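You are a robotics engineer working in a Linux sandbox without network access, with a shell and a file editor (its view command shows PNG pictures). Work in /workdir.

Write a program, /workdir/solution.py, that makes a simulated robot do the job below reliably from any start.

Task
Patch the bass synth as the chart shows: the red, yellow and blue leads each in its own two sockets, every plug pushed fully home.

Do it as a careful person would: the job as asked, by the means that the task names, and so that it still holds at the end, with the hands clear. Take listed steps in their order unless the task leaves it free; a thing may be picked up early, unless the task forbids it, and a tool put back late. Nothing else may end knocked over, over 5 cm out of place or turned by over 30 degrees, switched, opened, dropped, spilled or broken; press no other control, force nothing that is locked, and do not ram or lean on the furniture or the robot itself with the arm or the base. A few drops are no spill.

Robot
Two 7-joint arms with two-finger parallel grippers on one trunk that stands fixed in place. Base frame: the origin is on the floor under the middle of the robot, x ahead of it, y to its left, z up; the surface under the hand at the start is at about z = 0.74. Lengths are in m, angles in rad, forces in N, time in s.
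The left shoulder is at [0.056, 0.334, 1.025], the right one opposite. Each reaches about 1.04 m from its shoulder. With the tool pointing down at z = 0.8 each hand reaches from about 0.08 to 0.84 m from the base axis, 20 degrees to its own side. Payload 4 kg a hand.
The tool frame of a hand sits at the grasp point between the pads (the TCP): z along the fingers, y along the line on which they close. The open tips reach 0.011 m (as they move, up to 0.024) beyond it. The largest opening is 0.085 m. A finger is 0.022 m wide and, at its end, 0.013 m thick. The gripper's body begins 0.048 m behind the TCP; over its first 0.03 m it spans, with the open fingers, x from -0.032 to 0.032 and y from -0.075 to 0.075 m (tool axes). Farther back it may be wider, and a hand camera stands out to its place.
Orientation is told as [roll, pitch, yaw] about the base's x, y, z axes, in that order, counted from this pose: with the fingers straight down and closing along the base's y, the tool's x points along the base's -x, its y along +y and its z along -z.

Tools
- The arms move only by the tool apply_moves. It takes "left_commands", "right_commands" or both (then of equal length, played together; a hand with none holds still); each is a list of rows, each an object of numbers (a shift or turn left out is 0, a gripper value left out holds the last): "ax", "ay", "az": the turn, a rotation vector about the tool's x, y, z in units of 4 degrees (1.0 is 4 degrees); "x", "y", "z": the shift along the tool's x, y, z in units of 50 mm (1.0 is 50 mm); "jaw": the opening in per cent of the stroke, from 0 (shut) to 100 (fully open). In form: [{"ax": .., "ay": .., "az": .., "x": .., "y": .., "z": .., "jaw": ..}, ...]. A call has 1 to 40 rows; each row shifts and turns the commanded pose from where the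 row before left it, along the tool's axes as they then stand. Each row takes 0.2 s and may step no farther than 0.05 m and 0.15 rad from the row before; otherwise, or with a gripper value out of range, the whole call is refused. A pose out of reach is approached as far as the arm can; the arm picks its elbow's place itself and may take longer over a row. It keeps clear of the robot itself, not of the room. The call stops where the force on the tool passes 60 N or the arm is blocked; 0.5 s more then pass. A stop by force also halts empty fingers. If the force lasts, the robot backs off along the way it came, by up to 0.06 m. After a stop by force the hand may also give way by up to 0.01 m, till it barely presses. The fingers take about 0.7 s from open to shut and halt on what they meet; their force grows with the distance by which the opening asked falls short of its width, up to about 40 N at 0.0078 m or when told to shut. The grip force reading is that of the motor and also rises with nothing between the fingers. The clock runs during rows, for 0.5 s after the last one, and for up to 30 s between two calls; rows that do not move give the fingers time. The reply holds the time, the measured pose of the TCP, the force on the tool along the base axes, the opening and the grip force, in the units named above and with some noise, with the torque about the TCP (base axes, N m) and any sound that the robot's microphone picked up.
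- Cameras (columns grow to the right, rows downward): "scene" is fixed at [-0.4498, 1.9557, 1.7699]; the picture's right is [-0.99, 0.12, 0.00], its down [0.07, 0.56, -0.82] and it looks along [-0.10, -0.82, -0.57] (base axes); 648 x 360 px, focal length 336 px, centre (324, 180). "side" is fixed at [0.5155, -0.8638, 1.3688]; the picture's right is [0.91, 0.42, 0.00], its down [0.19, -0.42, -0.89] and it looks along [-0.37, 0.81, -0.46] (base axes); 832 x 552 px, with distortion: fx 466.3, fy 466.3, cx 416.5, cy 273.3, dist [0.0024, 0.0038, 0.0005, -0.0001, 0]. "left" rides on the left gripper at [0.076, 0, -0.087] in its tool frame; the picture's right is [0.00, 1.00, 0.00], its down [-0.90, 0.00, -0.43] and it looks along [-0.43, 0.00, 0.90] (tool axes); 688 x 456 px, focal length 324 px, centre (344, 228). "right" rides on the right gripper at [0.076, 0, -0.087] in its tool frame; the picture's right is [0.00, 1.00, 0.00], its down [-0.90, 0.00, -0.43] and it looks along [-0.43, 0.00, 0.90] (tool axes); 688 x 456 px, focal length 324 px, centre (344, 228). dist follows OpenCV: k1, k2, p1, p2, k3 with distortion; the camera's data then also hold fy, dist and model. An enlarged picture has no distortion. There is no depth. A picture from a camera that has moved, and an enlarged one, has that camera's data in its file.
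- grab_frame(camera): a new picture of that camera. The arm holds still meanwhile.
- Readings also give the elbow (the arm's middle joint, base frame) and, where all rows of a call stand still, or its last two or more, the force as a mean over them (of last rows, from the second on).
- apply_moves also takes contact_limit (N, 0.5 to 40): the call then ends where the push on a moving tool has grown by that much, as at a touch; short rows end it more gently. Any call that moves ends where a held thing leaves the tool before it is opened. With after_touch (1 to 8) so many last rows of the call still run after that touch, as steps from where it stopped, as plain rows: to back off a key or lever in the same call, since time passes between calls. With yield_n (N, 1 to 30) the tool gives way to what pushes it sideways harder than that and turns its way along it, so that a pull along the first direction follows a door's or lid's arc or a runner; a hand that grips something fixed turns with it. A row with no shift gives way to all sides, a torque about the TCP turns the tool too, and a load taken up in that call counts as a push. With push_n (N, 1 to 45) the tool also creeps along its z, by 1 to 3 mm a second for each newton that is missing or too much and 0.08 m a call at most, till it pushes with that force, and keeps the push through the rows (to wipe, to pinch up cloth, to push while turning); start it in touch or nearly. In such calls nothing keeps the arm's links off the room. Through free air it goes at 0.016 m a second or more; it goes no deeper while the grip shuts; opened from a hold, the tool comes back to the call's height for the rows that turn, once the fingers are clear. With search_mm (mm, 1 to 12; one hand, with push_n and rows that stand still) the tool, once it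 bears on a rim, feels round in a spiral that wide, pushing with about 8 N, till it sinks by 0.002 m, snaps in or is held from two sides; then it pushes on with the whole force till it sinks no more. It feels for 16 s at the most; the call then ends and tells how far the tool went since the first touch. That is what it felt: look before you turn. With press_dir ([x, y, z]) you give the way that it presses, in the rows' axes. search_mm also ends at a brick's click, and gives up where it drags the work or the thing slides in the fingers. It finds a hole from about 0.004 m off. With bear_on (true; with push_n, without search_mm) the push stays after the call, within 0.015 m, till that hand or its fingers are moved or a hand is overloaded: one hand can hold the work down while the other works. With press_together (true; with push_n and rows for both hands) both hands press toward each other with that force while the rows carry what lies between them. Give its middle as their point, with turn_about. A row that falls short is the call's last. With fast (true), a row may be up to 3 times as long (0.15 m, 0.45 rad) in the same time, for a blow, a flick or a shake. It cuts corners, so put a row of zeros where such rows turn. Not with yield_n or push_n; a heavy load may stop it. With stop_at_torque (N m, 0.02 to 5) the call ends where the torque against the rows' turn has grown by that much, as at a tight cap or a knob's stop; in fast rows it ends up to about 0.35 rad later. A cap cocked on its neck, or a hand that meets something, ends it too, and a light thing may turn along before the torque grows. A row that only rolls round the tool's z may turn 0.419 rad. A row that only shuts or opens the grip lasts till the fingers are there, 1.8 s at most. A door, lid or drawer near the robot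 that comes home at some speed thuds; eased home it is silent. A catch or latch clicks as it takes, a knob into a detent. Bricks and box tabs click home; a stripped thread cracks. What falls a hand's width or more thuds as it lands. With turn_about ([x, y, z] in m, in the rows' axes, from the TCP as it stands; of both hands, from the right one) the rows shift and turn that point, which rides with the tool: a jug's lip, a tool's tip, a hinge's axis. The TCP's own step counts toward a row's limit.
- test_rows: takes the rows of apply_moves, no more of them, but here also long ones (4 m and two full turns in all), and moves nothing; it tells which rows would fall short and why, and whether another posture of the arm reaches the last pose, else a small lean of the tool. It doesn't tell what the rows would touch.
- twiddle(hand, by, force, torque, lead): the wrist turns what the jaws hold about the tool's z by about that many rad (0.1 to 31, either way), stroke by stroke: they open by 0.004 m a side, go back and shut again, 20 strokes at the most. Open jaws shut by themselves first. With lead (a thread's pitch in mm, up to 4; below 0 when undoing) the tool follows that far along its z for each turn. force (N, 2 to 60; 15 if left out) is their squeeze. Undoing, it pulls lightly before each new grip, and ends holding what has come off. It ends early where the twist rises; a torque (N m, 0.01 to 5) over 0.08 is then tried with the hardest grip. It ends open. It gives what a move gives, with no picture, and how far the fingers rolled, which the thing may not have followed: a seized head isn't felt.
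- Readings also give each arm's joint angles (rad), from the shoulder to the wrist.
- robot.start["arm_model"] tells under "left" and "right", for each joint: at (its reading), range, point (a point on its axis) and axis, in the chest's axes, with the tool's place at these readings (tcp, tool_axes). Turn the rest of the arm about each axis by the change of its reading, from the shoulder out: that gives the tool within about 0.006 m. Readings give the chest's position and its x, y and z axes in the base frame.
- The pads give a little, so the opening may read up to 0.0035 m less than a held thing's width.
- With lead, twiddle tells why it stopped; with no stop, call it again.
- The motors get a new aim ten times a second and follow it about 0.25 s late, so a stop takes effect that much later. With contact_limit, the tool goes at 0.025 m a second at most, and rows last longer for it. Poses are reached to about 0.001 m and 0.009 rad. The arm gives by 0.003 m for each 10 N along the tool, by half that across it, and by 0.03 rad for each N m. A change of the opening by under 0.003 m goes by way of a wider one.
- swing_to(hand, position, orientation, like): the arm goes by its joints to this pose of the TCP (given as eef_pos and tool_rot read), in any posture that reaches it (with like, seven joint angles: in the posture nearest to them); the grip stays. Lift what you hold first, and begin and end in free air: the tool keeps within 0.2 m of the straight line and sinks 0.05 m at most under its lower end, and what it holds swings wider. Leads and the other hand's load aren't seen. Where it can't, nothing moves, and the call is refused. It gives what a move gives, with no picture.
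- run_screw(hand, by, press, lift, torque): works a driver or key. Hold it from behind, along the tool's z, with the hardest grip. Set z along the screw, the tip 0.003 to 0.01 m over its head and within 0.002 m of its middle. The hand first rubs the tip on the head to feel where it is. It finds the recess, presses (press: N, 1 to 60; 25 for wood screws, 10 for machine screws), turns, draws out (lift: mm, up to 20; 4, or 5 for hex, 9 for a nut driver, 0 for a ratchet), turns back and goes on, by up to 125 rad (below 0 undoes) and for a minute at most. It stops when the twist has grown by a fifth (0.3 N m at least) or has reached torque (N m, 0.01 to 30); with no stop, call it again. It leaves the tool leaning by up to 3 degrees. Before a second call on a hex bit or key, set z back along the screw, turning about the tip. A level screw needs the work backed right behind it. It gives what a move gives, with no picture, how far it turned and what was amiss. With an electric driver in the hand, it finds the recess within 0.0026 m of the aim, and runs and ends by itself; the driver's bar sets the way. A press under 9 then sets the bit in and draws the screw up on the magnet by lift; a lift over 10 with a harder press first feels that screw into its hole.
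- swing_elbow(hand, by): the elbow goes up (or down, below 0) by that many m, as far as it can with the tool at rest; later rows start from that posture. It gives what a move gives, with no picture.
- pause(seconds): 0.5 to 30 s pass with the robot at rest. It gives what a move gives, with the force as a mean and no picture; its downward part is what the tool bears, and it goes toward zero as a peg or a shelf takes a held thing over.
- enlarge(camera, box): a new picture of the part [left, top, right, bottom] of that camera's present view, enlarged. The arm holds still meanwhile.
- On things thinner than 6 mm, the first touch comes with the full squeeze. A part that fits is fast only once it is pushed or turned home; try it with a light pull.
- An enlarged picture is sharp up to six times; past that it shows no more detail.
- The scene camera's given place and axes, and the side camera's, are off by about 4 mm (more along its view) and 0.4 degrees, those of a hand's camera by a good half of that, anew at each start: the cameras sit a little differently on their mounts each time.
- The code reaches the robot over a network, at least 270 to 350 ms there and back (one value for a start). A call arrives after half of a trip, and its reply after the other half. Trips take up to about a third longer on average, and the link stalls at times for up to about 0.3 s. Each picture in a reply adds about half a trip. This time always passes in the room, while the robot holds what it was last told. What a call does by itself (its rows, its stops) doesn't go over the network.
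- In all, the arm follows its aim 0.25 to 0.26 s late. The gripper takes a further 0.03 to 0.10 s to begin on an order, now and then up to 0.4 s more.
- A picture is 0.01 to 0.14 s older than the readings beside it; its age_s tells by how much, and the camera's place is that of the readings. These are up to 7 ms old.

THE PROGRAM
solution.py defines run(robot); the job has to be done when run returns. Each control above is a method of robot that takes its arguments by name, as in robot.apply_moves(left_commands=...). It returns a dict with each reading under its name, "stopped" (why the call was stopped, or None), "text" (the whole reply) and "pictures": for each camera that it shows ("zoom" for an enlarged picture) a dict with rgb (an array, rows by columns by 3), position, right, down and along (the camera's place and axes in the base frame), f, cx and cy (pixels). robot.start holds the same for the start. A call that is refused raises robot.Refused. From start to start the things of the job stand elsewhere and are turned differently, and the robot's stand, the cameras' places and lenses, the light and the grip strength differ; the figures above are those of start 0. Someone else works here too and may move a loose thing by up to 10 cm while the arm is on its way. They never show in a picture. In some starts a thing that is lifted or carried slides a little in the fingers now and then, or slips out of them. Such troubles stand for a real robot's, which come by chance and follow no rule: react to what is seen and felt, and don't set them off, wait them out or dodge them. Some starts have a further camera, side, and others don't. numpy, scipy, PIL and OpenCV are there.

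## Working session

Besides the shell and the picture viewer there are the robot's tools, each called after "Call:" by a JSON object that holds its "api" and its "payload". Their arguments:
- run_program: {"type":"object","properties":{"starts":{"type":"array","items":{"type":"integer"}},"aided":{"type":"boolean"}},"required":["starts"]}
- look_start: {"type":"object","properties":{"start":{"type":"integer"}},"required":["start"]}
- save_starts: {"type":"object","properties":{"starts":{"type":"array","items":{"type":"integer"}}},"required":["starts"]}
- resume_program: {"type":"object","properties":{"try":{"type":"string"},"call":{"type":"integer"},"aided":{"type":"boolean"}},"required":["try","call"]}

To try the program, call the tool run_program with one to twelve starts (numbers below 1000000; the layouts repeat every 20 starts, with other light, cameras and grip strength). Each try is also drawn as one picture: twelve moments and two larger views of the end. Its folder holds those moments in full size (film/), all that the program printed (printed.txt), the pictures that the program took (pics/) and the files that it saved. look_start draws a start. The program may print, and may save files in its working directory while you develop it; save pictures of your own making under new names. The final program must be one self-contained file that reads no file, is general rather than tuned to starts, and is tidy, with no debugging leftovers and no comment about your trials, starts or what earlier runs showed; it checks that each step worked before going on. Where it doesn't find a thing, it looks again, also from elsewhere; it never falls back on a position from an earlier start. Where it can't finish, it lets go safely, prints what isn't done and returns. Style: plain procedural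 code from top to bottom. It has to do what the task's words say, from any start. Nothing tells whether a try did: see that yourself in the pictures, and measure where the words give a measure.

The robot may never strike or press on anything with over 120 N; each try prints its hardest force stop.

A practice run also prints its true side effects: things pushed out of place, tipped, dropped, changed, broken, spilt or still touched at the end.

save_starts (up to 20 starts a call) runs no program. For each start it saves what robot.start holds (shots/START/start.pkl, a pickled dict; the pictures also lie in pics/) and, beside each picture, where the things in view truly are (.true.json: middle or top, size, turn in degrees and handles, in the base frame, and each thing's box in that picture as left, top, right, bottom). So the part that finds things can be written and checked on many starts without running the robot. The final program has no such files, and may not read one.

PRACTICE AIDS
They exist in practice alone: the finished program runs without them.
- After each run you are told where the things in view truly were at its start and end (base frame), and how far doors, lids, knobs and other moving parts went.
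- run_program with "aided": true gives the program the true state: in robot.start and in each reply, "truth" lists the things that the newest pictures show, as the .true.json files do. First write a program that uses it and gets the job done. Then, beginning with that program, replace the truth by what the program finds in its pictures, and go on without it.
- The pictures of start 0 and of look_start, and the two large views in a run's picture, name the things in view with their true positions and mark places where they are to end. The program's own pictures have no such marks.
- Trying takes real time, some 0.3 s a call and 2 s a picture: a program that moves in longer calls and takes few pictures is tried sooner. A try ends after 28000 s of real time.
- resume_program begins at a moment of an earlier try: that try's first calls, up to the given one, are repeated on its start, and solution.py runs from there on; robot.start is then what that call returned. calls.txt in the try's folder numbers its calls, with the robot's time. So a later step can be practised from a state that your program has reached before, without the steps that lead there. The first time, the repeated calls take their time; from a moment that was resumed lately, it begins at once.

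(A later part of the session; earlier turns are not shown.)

```bash
cd /workdir && wc -l dev/*.py && cat dev/build.sh
```

```text
 1075 dev/core.py
   19 dev/e1.py
   41 dev/e2.py
   18 dev/e3.py
   10 dev/e4.py
   23 dev/e5.py
   17 dev/e6.py
   27 dev/e7.py
   19 dev/e8.py
   75 dev/hook.py
   88 dev/lib0.py
   19 dev/meas.py
   13 dev/mont.py
   18 dev/off.py
   20 dev/ortho.py
  115 dev/plug.py
   17 dev/t_col.py
   20 dev/t_plug.py
   20 dev/t_synth.py
   96 dev/vis.py
    1 dev/x_hang.py
 1751 total
#!/bin/sh
# build.sh dev [extra.py] | final
cd /workdir
if [ "$1" = final ]; then grep -v '#DEV' dev/core.py > solution.py; else cat dev/core.py dev/hook.py $2 > solution.py; fi
python -m py_compile solution.py && wc -l solution.py
```

```bash
cd /workdir && sed -n 1,520p dev/core.py
```

```text
"""Patches the bass synth as its chart shows.

One hand lifts a lead by a plug, the other hand takes the plug that then hangs down, and each
pushes its plug home. A pose is (position, axes); a plug is the array [grip point, direction of
the tip]; the synth is [x, y, z, yaw] at the top of its nuts. Units are m, rad and N.
"""
import itertools
from types import SimpleNamespace

import cv2
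import numpy as np
from scipy.ndimage import map_coordinates
from scipy.optimize import least_squares
from scipy.spatial.transform import Rotation as Rot

UP = np.array([0.0, 0.0, 1.0])
TABLE = 0.74
COLOURS = ('red', 'yellow', 'blue')
SIDE = {'left': 1.0, 'right': -1.0}
OTHER = {'left': 'right', 'right': 'left'}

# The synth: its sockets row by row from the back, in its own axes (x to the right, y to the back).
NAMES = 'PITCH GATE CLOCK NOISE RAMP SQUARE SUB WOBBLE FILTER CUTOFF LEVEL OUT'.split()
GRID = np.array([[0.041 * column, 0.045 - 0.046 * row] for row in range(3) for column in range(4)])
KNOBS = np.array([[x, y] for x in (-0.065, -0.127) for y in (-0.039, 0.023)])
CASE = np.array([0.172, 0.078])
NUT_TOP = TABLE + 0.058

# The plug: its barrel's radius, and the distances of shank end, barrel and grip point from the tip.
RADIUS = 0.00645
SHANK, FRONT, MIDDLE, REAR = 0.030, 0.034, 0.052, 0.064

# Points on its edges: distance from the tip, radius, their angle round the axis as shares of the angles
# of the flank and of the shoulder, and whether the colour (0) or the light (1) falls off there.
EDGES = np.array([(place, RADIUS, 1, 0, 0) for place in np.linspace(0.036, 0.062, 6)]
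                 + [(FRONT, RADIUS, share, 0, 0) for share in (0.08, 0.24, 0.40, 0.56)]
                 + [(REAR, RADIUS, 1 - share, share, 0) for share in (0.4, 0.7, 1.0)]
                 + [(REAR, RADIUS, share, 0, 1) for share in (0.08, 0.24, 0.40, 0.56)]
                 + [(0.070, 0.0041, 1, 0, 0), (0.0735, 0.0036, 1, 0, 0), (0.077, 0.0032, 1, 0, 0)])
EDGE_PLACE, EDGE_RADIUS, EDGE_FLANK, EDGE_SHOULDER, EDGE_LAYER = np.vstack([EDGES, EDGES * [1, 1, -1, -1, 1]]).T

# The hand: it holds a plug slantwise, so that its camera sees the tip between the fingers.
TOOL_DOWN = np.diag([-1.0, 1.0, -1.0])
GRIP_ANGLE = np.radians(55)
GRIP_DEPTH = 0.019
OPEN = 28
WRIST = 0.31
ELBOW_OUT = [-0.9, 1.0, -1.5, 1.7, 1.0, 0.5, 0.3]
HAND_BOXES = np.array([
    [[-0.011, -0.026, -0.012], [0.011, 0.026, 0.024]],
    [[-0.016, -0.045, -0.048], [0.016, 0.045, -0.012]],
    [[-0.014, -0.076, -0.092], [0.014, 0.076, -0.042]],
    [[-0.038, -0.038, -0.300], [0.038, 0.038, -0.048]],
    [[-0.056, -0.020, -0.117], [0.000, 0.020, -0.078]],
    [[0.000, -0.025, -0.122], [0.097, 0.025, -0.082]],
    [[0.000, -0.046, -0.165], [0.076, 0.046, -0.140]]])


class Setback(Exception):
    """A step did not work out."""


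def unit(v):
    return v / np.maximum(np.linalg.norm(v, axis=-1, keepdims=True), 1e-9)


def angle_between(a, b):
    return np.linalg.norm(Rot.from_matrix(a.T @ b).as_rotvec())


# ---------------------------------------------------------------- pictures

def make_view(picture, mount=np.zeros(6), grey=np.ones(3)):
    """A picture with its camera's pose, corrected by the error of the camera's mount."""
    axes = Rot.from_matrix(np.column_stack([picture['right'], picture['down'], picture['along']])).as_matrix()
    return dict(rgb=np.asarray(picture['rgb']), eye=np.asarray(picture['position']) + axes @ mount[:3],
                axes=axes @ Rot.from_rotvec(mount[3:]).as_matrix(), f=picture['f'],
                centre=np.array([picture['cx'], picture['cy']]) - 0.5, grey=grey, picture=picture)


def project(view, points):
    local = (np.asarray(points) - view['eye']) @ view['axes']
    return local[..., :2] / np.maximum(local[..., 2:], 1e-3) * view['f'] + view['centre']


def rays(view, pixels):
    flat = (np.asarray(pixels, float) - view['centre']) / view['f']
    return np.concatenate([flat, np.ones_like(flat[..., :1])], -1) @ view['axes'].T


def on_plane(view, pixels, height):
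    ray = rays(view, pixels)
    return view['eye'] + ray * (height - view['eye'][2]) / np.minimum(ray[..., 2:], -1e-3)


def sample(image, view, points, border=0):
    uv = project(view, points).astype(np.float32)
    return cv2.remap(image, uv[..., 0], uv[..., 1], cv2.INTER_LINEAR, borderMode=cv2.BORDER_CONSTANT, borderValue=border)


def table_grey(view):
    """The camera's colour cast, taken from the grey table."""
    x, y = np.meshgrid(np.arange(0.25, 0.45, 0.004), np.arange(-0.3, 0.35, 0.004))
    seen = sample(view['rgb'], view, np.dstack([x, y, np.full_like(x, TABLE)])).reshape(-1, 3).astype(float)
    seen = seen[(seen.min(1) > 50) & (seen.max(1) < 250) & (seen.min(1) > 0.55 * seen.max(1))]
    return np.median(seen / seen.mean(1, keepdims=True), 0) if len(seen) > 100 else np.ones(3)


def tint(view, colour):
    """How strongly each pixel has this colour: 0 for grey, about 2 for a lead."""
    smooth = cv2.GaussianBlur(view['rgb'].astype(np.float32), (0, 0), 0.8) / view['grey'].astype(np.float32)
    level = cv2.dilate(smooth.max(2), np.ones((3, 3), np.uint8)) + 20
    r, g, b = cv2.split(smooth)
    excess = {'red': (r - np.maximum(g, b)) / 0.30, 'yellow': (np.minimum(r, g) - b) / 0.25,
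              'blue': np.minimum(b - r, 1.6 * (b - g)) / 0.29}[colour]
    return np.clip(excess / level, -0.1, 2.2)


# ---------------------------------------------------------------- finding the synth

def synth_axes(synth):
    c, s = np.cos(synth[3]), np.sin(synth[3])
    return np.array([[s, c, 0], [-c, s, 0], [0, 0, 1.0]])


def on_synth(synth, xy):
    return synth[:3] + np.asarray(xy) @ synth_axes(synth)[:, :2].T


def hexagon(x, y):
    return np.maximum(np.abs(x), np.abs(x) * 0.5 + np.abs(y) * 0.866)


def brightness(view):
    return np.sqrt(view['rgb'].min(2).astype(np.float32) + 10)


def spot_synth(view):
    """Where the pattern of nuts and labels matches best: (score, synth)."""
    step = 0.002
    x, y = np.meshgrid(np.arange(-0.048, 0.1601, step), np.arange(-0.076, 0.0761, step))
    model = np.zeros(x.shape, np.float32)
    for gx, gy in GRID:
        model[(hexagon(x - gx, y - gy) < 0.007) & (np.hypot(x - gx, y - gy) > 0.003)] = 1
        model[(np.abs(x - gx) < 0.012) & (np.abs(y - gy - 0.0135) < 0.003)] = 0.5
    model = cv2.GaussianBlur(model, (0, 0), 0.7)
    light = cv2.GaussianBlur(brightness(view), (0, 0), max(0.5, view['f'] * step))
    u, v = np.meshgrid(np.arange(-0.44, 0.50, step), np.arange(-0.3, 0.3, step))
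    found = []
    for yaw in np.radians(np.arange(-36, 37, 3)):
        guess = np.array([0.57, 0.0, NUT_TOP, yaw])
        flat = sample(light, view, on_synth(guess, np.dstack([u, v])), float(light.mean()))
        _, score, _, (i, j) = cv2.minMaxLoc(cv2.matchTemplate(flat, model, cv2.TM_CCOEFF_NORMED))
        found.append((score, np.append(on_synth(guess, [u[j, i] - x[0, 0], v[j, i] - y[0, 0]]), yaw)))
    return max(found, key=lambda match: match[0])


def spot_nuts(view, synth, taken=()):
    """The free sockets' nuts near where they are expected: (their numbers, their pixels)."""
    step, reach = 0.00025, 28
    x, y = np.meshgrid(*[np.arange(-38, 39) * step] * 2)
    model = np.clip((0.0069 - hexagon(x, y)) / 0.0008 + 0.5, 0, 1).astype(np.float32)
    mask = ((np.hypot(x, y) > 0.0046) & (hexagon(x, y) < 0.0092) & (y < 0.009)).astype(np.float32)
    around = np.dstack(np.meshgrid(*[np.arange(-38 - reach, 39 + reach) * step] * 2))
    light = brightness(view)
    sockets, pixels = [], []
    for socket, place in enumerate(GRID):
        patch = sample(light, view, on_synth(synth, place + around))
        if socket in taken or patch[reach:-reach, reach:-reach].min() == 0:
            continue
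        score = np.nan_to_num(cv2.matchTemplate(patch, model, cv2.TM_CCOEFF_NORMED, mask=mask), posinf=0, neginf=0)
        _, top, _, (i, j) = cv2.minMaxLoc(score)
        if top > 0.86 and 0 < min(i, j) and max(i, j) < 2 * reach:
            beside = ((score[j, i - 1], score[j, i + 1]), (score[j - 1, i], score[j + 1, i]))
            shift = [0.5 * (a - b) / min(a + b - 2 * top, -1e-9) for a, b in beside]
            sockets.append(socket)
            pixels.append(project(view, on_synth(synth, place + (np.array([i, j]) - reach + shift) * step)))
    return sockets, np.array(pixels)


def nut_errors(view, synth, nuts):
    """How far, in mm, the nuts seen lie from those of this synth."""
    return 1000 * (on_plane(view, nuts[1], synth[2]) - on_synth(synth, GRID[nuts[0]]))[:, :2].ravel()


def fit_synth(view, synth, taken=(), least=4):
    """The synth's pose by the nuts in this view, or None if they do not bear it out."""
    nuts = spot_nuts(view, synth, taken)
    if len(nuts[0]) < least:
        return None
    fit = least_squares(lambda v: np.append(nut_errors(view, v, nuts), 150 * (v[2] - synth[2])), synth,
                        loss='soft_l1', f_scale=0.2)
    return fit.x if np.sum(np.hypot(fit.fun[:-1:2], fit.fun[1::2]) < 0.8) >= least else None


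def search_synth(view, taken=()):
    score, synth = spot_synth(view)
    return fit_synth(view, synth, taken, 5) if score > 0.25 else None


# ---------------------------------------------------------------- finding plugs

def tinted(view, colour, distance):
    """The view made ready for finding plugs of a colour at about this distance."""
    shine = 2 * np.log(cv2.GaussianBlur(view['rgb'].max(2).astype(np.float32), (0, 0), 0.8) + 20)
    return dict(view, layers=np.array([tint(view, colour), shine]), pixel=distance / view['f'])


def outline(plug, eye):
    """The edges of the coloured part of a plug (or of many) as seen from eye: points, outward normals, which show."""
    middle, axis = plug[..., None, 0, :], plug[..., None, 1, :]
    along = np.sum((eye - middle) * axis, -1) - MIDDLE
    across = eye - middle - axis * (along + MIDDLE)[..., None]
    off = np.maximum(np.linalg.norm(across, axis=-1), 0.01)
    flank = np.arccos((EDGE_RADIUS + (EDGE_PLACE > REAR) * 0.125 * (along + EDGE_PLACE)).clip(-off, off) / off)
    shoulder = np.arccos(np.clip((RADIUS + 0.667 * (along + REAR)) / off, -0.72, 0.72))
    angle = (flank * EDGE_FLANK + shoulder * EDGE_SHOULDER)[..., None]
    radial = unit(across) * np.cos(angle) + np.cross(axis, unit(across)) * np.sin(angle)
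    points = middle + axis * (MIDDLE - EDGE_PLACE)[:, None] + radial * EDGE_RADIUS[:, None]
    on_ring = np.isin(EDGE_PLACE, (FRONT, REAR))[:, None]
    normals = unit(np.cross(np.where(on_ring, np.cross(axis, radial), axis), points - eye))
    away = np.where(EDGE_LAYER[:, None] == 1, radial, points - middle)
    normals *= np.sign(np.sum(normals * away, -1, keepdims=True))
    slant = off / np.maximum(np.abs(along + EDGE_PLACE), 1e-3)
    clear = (EDGE_PLACE <= REAR) | (np.hypot(EDGE_RADIUS, (EDGE_PLACE - REAR) * slant) > 1.1 * RADIUS)
    lit = (along < 0) & (slant < 0.8) & (axis[..., 2] < -0.8)
    return points, normals, clear & (lit | (EDGE_LAYER == 0))


def fall(view, points, normals, span):
    """By how much the picture falls off from span inside these outline points to span outside them."""
    uv = project(view, [points - normals * span, points + normals * span])
    places = [np.broadcast_to(EDGE_LAYER, uv.shape[:-1]), uv[..., 1], uv[..., 0]]
    inside, outside = map_coordinates(view['layers'], places, order=1, cval=np.nan)
    return np.nan_to_num(inside - outside)


def agreement(views, plug, span=0.0005):
    """The share of a plug's outline that the views bear out, to within about span."""
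    shares = []
    for view in views:
        points, normals, shown = outline(plug, view['eye'])
        edge = np.clip(fall(view, points, normals, np.hypot(span, view['pixel'])) / 0.6, -1, 1)
        shares.append(np.sum(shown * edge, -1) / np.sum(shown, -1))
    return np.mean(shares, 0)


def fit_plug(views, plug, expected=None, stiffness=np.zeros((2, 3, 3))):
    """Draws a plug's outline to the nearest edges; stiffness ties its grip point and direction to the expected ones."""
    expected = plug if expected is None else expected
    for reach in (0.003, 0.003, 0.002, 0.0015, 0.001, 0.001, 0.0007):
        spin = np.cross(plug[1], np.eye(3))
        rows = [np.hstack([stiffness[0], np.zeros((3, 3))]), np.hstack([np.zeros((3, 3)), -stiffness[1] @ spin.T]),
                np.diag([100.0] * 3 + [3.0] * 3)]
        gaps = [stiffness[0] @ (expected[0] - plug[0]), stiffness[1] @ (expected[1] - plug[1]), np.zeros(6)]
        for view in views:
            points, normals, shown = outline(plug, view['eye'])
            steps = np.linspace(-1, 1, 31)[:, None] * np.hypot(reach, 2 * view['pixel'])
            edges = fall(view, points + normals * steps[..., None], normals, np.hypot(0.00015, view['pixel']))
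            keen = np.maximum(edges * (1 - 0.5 * (steps / steps[-1]) ** 2), 1e-6)
            peak = np.maximum(keen - 0.7 * keen.max(0), 0) * (np.abs(steps - steps[keen.argmax(0), 0]) < 0.3 * steps[-1])
            gap = np.sum(peak * steps, 0) / peak.sum(0)
            weight = shown * np.minimum(keen.max(0) / 0.3, 1) / np.sqrt(0.00025 ** 2 + (0.4 * view['pixel']) ** 2 + (0.0002 / reach * gap) ** 2)
            rows.append(np.hstack([normals, np.cross(points - plug[0], normals)]) * weight[:, None])
            gaps.append(gap * weight)
        rows, gaps = np.vstack(rows), np.concatenate(gaps)
        trust = np.ones(len(gaps))
        for _ in range(4):
            move = np.linalg.lstsq(rows * trust[:, None], gaps * trust, rcond=None)[0]
            trust[12:] = 1 / np.hypot(1, (rows @ move - gaps)[12:] / 1.5)
        plug = np.array([plug[0] + move[:3], unit(plug[1] + np.cross(move[3:], plug[1]))])
    return plug


def thick_spots(view):
    """The pixels where the colour is about as thick as a barrel."""
    expected = RADIUS / view['pixel']
    disc = cv2.getStructuringElement(cv2.MORPH_ELLIPSE, (2 * int(0.3 * expected) + 1,) * 2)
    mask = cv2.morphologyEx((view['layers'][0] > 0.9).astype(np.uint8), cv2.MORPH_CLOSE, disc)
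    thickness = cv2.GaussianBlur(cv2.distanceTransform(mask, cv2.DIST_L2, 5) - 0.5, (0, 0), 0.7)
    top = cv2.dilate(thickness, np.ones((2 * int(1.6 * expected) + 1,) * 2, np.uint8))
    ridge = (thickness > 0.86 * top) & (thickness > 0.5 * expected) & (thickness < 1.7 * expected)
    return cv2.connectedComponentsWithStats(ridge.astype(np.uint8))[3][1:]


def best_turn(views, middle, directions):
    trials = np.array([[middle + axis * shift, axis] for axis in directions for shift in (-0.004, 0.001, 0.006)])
    return trials[np.argmax(agreement(views, trials, 0.002))]


def lying_plugs(view, colour, synth):
    """The plugs of a colour that lie on the table or on the synth, as (score, plug)."""
    view = tinted(view, colour, (view['eye'][2] - TABLE) / -view['axes'][2, 2])
    turns = np.radians(np.arange(0, 360, 10))
    level = np.column_stack([np.cos(turns), np.sin(turns), 0 * turns])
    found = []
    for pixel in thick_spots(view):
        middle = on_plane(view, pixel, NUT_TOP + RADIUS)
        if np.any(np.abs((middle - synth[:3]) @ synth_axes(synth))[:2] > CASE):
            middle = on_plane(view, pixel, TABLE + RADIUS)
        if 0.15 < middle[0] < synth[0] + 0.1 and abs(middle[1] - synth[1]) < 0.48:
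            plug = best_turn([view], middle, level)
            if agreement([view], plug, 0.002) > 0.55:
                plug = fit_plug([view], plug, stiffness=np.array([np.diag([0, 0, 2000.0]), np.diag([0, 0, 8.0])]))
                found.append((agreement([view], plug), plug))
    return [(score, plug) for score, plug in found if score > 0.72]


def plug_in_space(views, near, others):
    """The plug close to the point near that both views show, leaving out those at others; or None."""
    count = np.arange(300) + 0.5
    rise, turn = 1 - count / 150, count * 2.39996
    directions = np.column_stack([np.cos(turn) * np.sqrt(1 - rise ** 2), np.sin(turn) * np.sqrt(1 - rise ** 2), rise])
    best, best_rank = None, -np.inf
    for a, b in itertools.product(*[rays(view, thick_spots(view)) for view in views]):
        s, t = np.linalg.lstsq(np.column_stack([a, -b]), views[1]['eye'] - views[0]['eye'], rcond=None)[0]
        ends = views[0]['eye'] + s * a, views[1]['eye'] + t * b
        middle = np.mean(ends, 0)
        if np.linalg.norm(ends[0] - ends[1]) > 0.012 or np.linalg.norm(middle - near) > 0.15:
            continue
        plug = fit_plug(views, best_turn(views, middle, directions))
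        score = agreement(views, plug)
        rank = score - 1.5 * np.linalg.norm(plug[0] - near)
        trace('   cand', score, plug, plug[0] - near)  #DEV
        if score > 0.66 and rank > best_rank and all(np.linalg.norm(plug[0] - p) > 0.015 for p in others):
            best, best_rank = plug, rank
    return best


# ---------------------------------------------------------------- reading the chart

def dark_dots(view):
    light = cv2.GaussianBlur(view['rgb'].max(2), (0, 0), 1.0).astype(np.float32)
    paper = cv2.morphologyEx(light, cv2.MORPH_CLOSE, np.ones((31, 31), np.uint8))
    _, _, boxes, centres = cv2.connectedComponentsWithStats((light < 0.55 * paper).astype(np.uint8))
    width, height, area = boxes[:, 2], boxes[:, 3], boxes[:, 4]
    rounded = (np.maximum(width, height) < 1.5 * np.minimum(width, height)) & (area > 0.68 * width * height)
    return centres[rounded & (area > 35) & (area < 700)]


def read_chart(view):
    """The two sockets of each colour, by the rings round the chart's twelve dots; or None."""
    dots = dark_dots(view)
    lattice = np.array([[column, row] for row in range(3) for column in range(4)], float)
    masks = {colour: tint(view, colour) > 1 for colour in COLOURS}
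    turns = np.linspace(0, 2 * np.pi, 24, endpoint=False)
    rings = lattice[:, None] + np.column_stack([0.175 * np.cos(turns), 0.155 * np.sin(turns)])
    for corner in dots:
        step = dots - corner
        rights = dots[(step[:, 0] > 100) & (np.abs(step[:, 1]) < 0.3 * step[:, 0])]
        downs = dots[(step[:, 1] > 70) & (np.abs(step[:, 0]) < 0.4 * step[:, 1])]
        for right, down in itertools.product(rights, downs):
            guess = corner + lattice @ np.array([(right - corner) / 3, (down - corner) / 2])
            gaps = np.linalg.norm(guess[:, None] - dots, axis=2)
            near = gaps.min(1) < 0.08 * np.linalg.norm(right - corner)
            if near.sum() < 11:
                continue
            seen = dots[gaps.argmin(1)][near]
            warp = cv2.findHomography(lattice[near], seen)[0]
            if warp is None or np.abs(cv2.perspectiveTransform(lattice[near][None], warp)[0] - seen).max() > 2.5:
                continue
            u, v = np.moveaxis(cv2.perspectiveTransform(rings, warp), 2, 0)
            share = {colour: map_coordinates(masks[colour].astype(float), [v, u], order=1).mean(1) for colour in COLOURS}
            trace('chart', share)  #DEV
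            chart = {colour: [int(k) for k in np.flatnonzero(share[colour] > 0.55)] for colour in COLOURS}
            if all(len(sockets) == 2 for sockets in chart.values()):
                return chart
    return None


# ---------------------------------------------------------------- moving

def pose(cell, hand):
    turn = Rot.from_euler('xyz', cell.reading[hand + '_tool_rot']).as_matrix()
    return np.array(cell.reading[hand + '_eef_pos']), turn @ TOOL_DOWN


def force(cell, hand):
    return np.array(cell.reading[hand + '_ft_force'])


def heard(cell, sound):
    return any(line.startswith('heard') and sound in line for line in cell.reading['text'].split('\n'))


def between(start, goal, share):
    turn = Rot.from_matrix(start[1].T @ goal[1]).as_rotvec()
    return start[0] + (goal[0] - start[0]) * share, start[1] @ Rot.from_rotvec(turn * share).as_matrix()


def rows_through(poses):
    rows = []
    for (here, axes), (there, next_axes) in zip(poses, poses[1:]):
        shift = axes.T @ (there - here) / 0.05
        turn = Rot.from_matrix(axes.T @ next_axes).as_rotvec(degrees=True) / 4
        rows.append({key: float(value) for key, value in zip(('x', 'y', 'z', 'ax', 'ay', 'az'), [*shift, *turn])})
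    return rows


def play(cell, rows, **options):
    """Plays the rows of one or both hands; tells whether they all ran."""
    for first in range(0, len(next(iter(rows.values()))), 40):
        commands = {hand + '_commands': hand_rows[first:first + 40] for hand, hand_rows in rows.items()}
        cell.reading = cell.robot.apply_moves(**commands, **options)
        trace_move(cell, rows)  #DEV
        if cell.reading['stopped']:
            return False
    return True


def glide(cell, goals, step=0.025):
    """Takes the hands to their goal poses in straight lines, with a soft start and end."""
    for _ in range(2):
        starts = {hand: pose(cell, hand) for hand in goals}
        length = max(max(np.linalg.norm(goals[hand][0] - starts[hand][0]), 0.3 * angle_between(starts[hand][1], goals[hand][1]))
                     for hand in goals)
        shares = 0.5 - 0.5 * np.cos(np.linspace(0, np.pi, int(length / step) + 3))
        if not play(cell, {hand: rows_through([between(starts[hand], goals[hand], s) for s in shares]) for hand in goals}):
            raise Setback(cell.reading['stopped'])
        ends = {hand: pose(cell, hand) for hand in goals}
        if all(np.linalg.norm(ends[hand][0] - goals[hand][0]) < 0.005 and angle_between(ends[hand][1], goals[hand][1]) < 0.04
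               for hand in goals):
            return
    raise Setback('a pose was not reached')


def settle(cell, hand, goal):
    """Works off what is left between the hand and its goal pose."""
    for _ in range(4):
        position, axes = pose(cell, hand)
        if np.linalg.norm(position - goal[0]) < 0.0004 and angle_between(axes, goal[1]) < 0.004:
            return
        glide(cell, {hand: goal})


def shift(cell, hand, by, step=0.002, **options):
    """Shifts a hand evenly; tells whether it went all the way."""
    position, axes = pose(cell, hand)
    shares = np.linspace(0, 1, int(np.linalg.norm(by) / step) + 2)
    return play(cell, {hand: rows_through([(position + by * s, axes) for s in shares])}, **options)


def set_jaw(cell, hand, opening):
    play(cell, {hand: [{'jaw': opening}]})


def in_reach(cell, hand, poses):
    reply = cell.robot.test_rows(**{hand + '_commands': rows_through([pose(cell, hand)] + poses)})
    trace('  reach', reply['text'][:200])  #DEV
    return 'short' not in reply['text']


def outward(hand, azimuth):
    """The level direction at this angle from the robot's side of the table toward the hand's own side."""
    return np.array([-np.cos(azimuth), SIDE[hand] * np.sin(azimuth), 0.0])


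def leaning(hand, azimuth, lean):
    """Tool axes for a hand that leans outward from its fingertips, with its camera on the inner side."""
    z = -outward(hand, azimuth) * np.sin(lean) - UP * np.cos(lean)
    x = -outward(hand, azimuth) * np.cos(lean) + UP * np.sin(lean)
    return np.column_stack([x, np.cross(z, x), z])


def viewing(cell, hand, target, azimuth, tilt, distance):
    """The pose from which the hand's camera looks at target, tilted so far from straight down."""
    camera, camera_axes = cell.camera[hand]
    axes = leaning(hand, azimuth, tilt - np.arctan2(camera_axes[0, 2], camera_axes[2, 2]))
    return target - axes @ (camera + camera_axes[:, 2] * distance), axes


def home_pose(cell, hand):
    return viewing(cell, hand, np.array([0.42, 0.22 * SIDE[hand], TABLE]), np.pi / 2, np.radians(20), 0.44)


def swing_home(cell, hand):
    position, axes = home_pose(cell, hand)
    turn = Rot.from_matrix(axes @ TOOL_DOWN).as_euler('xyz')
    cell.reading = cell.robot.swing_to(hand=hand, position=position.tolist(), orientation=turn.tolist(), like=ELBOW_OUT)
    trace_move(cell, [hand])  #DEV
    cell.posture[hand] = np.array(cell.reading[hand + '_joint angles'])


def go_home(cell, hand):
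    """Takes an empty hand up and out to where it overlooks its half of the table."""
    position, axes = pose(cell, hand)
    goal = home_pose(cell, hand)
    try:
        if position[2] < 0.95:
            clear = position - 0.04 * axes[:, 2]
            glide(cell, {hand: (clear + UP * max(0.0, 0.98 - clear[2]), axes)})
        if np.linalg.norm(position - goal[0]) > 0.01:
            glide(cell, {hand: goal}, 0.03)
    except Setback:
        swing_home(cell, hand)
    if np.abs(cell.reading[hand + '_joint angles'] - cell.posture[hand]).max() > 0.7:
        swing_home(cell, hand)


def look(cell, hand, target=None, zoom=2.0):
    """A view from a hand's camera, enlarged about the target if there is one."""
    if target is None:
        picture = cell.robot.grab_frame(camera=hand)['pictures'][hand]
    else:
        position, axes = pose(cell, hand)
        camera, camera_axes = cell.camera[hand]
        lens = make_view(cell.robot.start['pictures'][hand])
        lens.update(eye=position + axes @ camera, axes=axes @ camera_axes)
        size = np.array(lens['rgb'].shape[1::-1])
        corner = np.clip(project(lens, target) - size / zoom / 2, 0, size - size / zoom)
        box = [int(v) for v in (*corner, *(corner + size / zoom))]
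        picture = cell.robot.enlarge(camera=hand, box=box)['pictures']['zoom']
    trace_picture(cell, hand, picture)  #DEV
    return make_view(picture, cell.mount[hand], cell.grey[hand])


# ---------------------------------------------------------------- choosing poses

def hole(cell, socket):
    return on_synth(cell.synth, GRID[socket])
```

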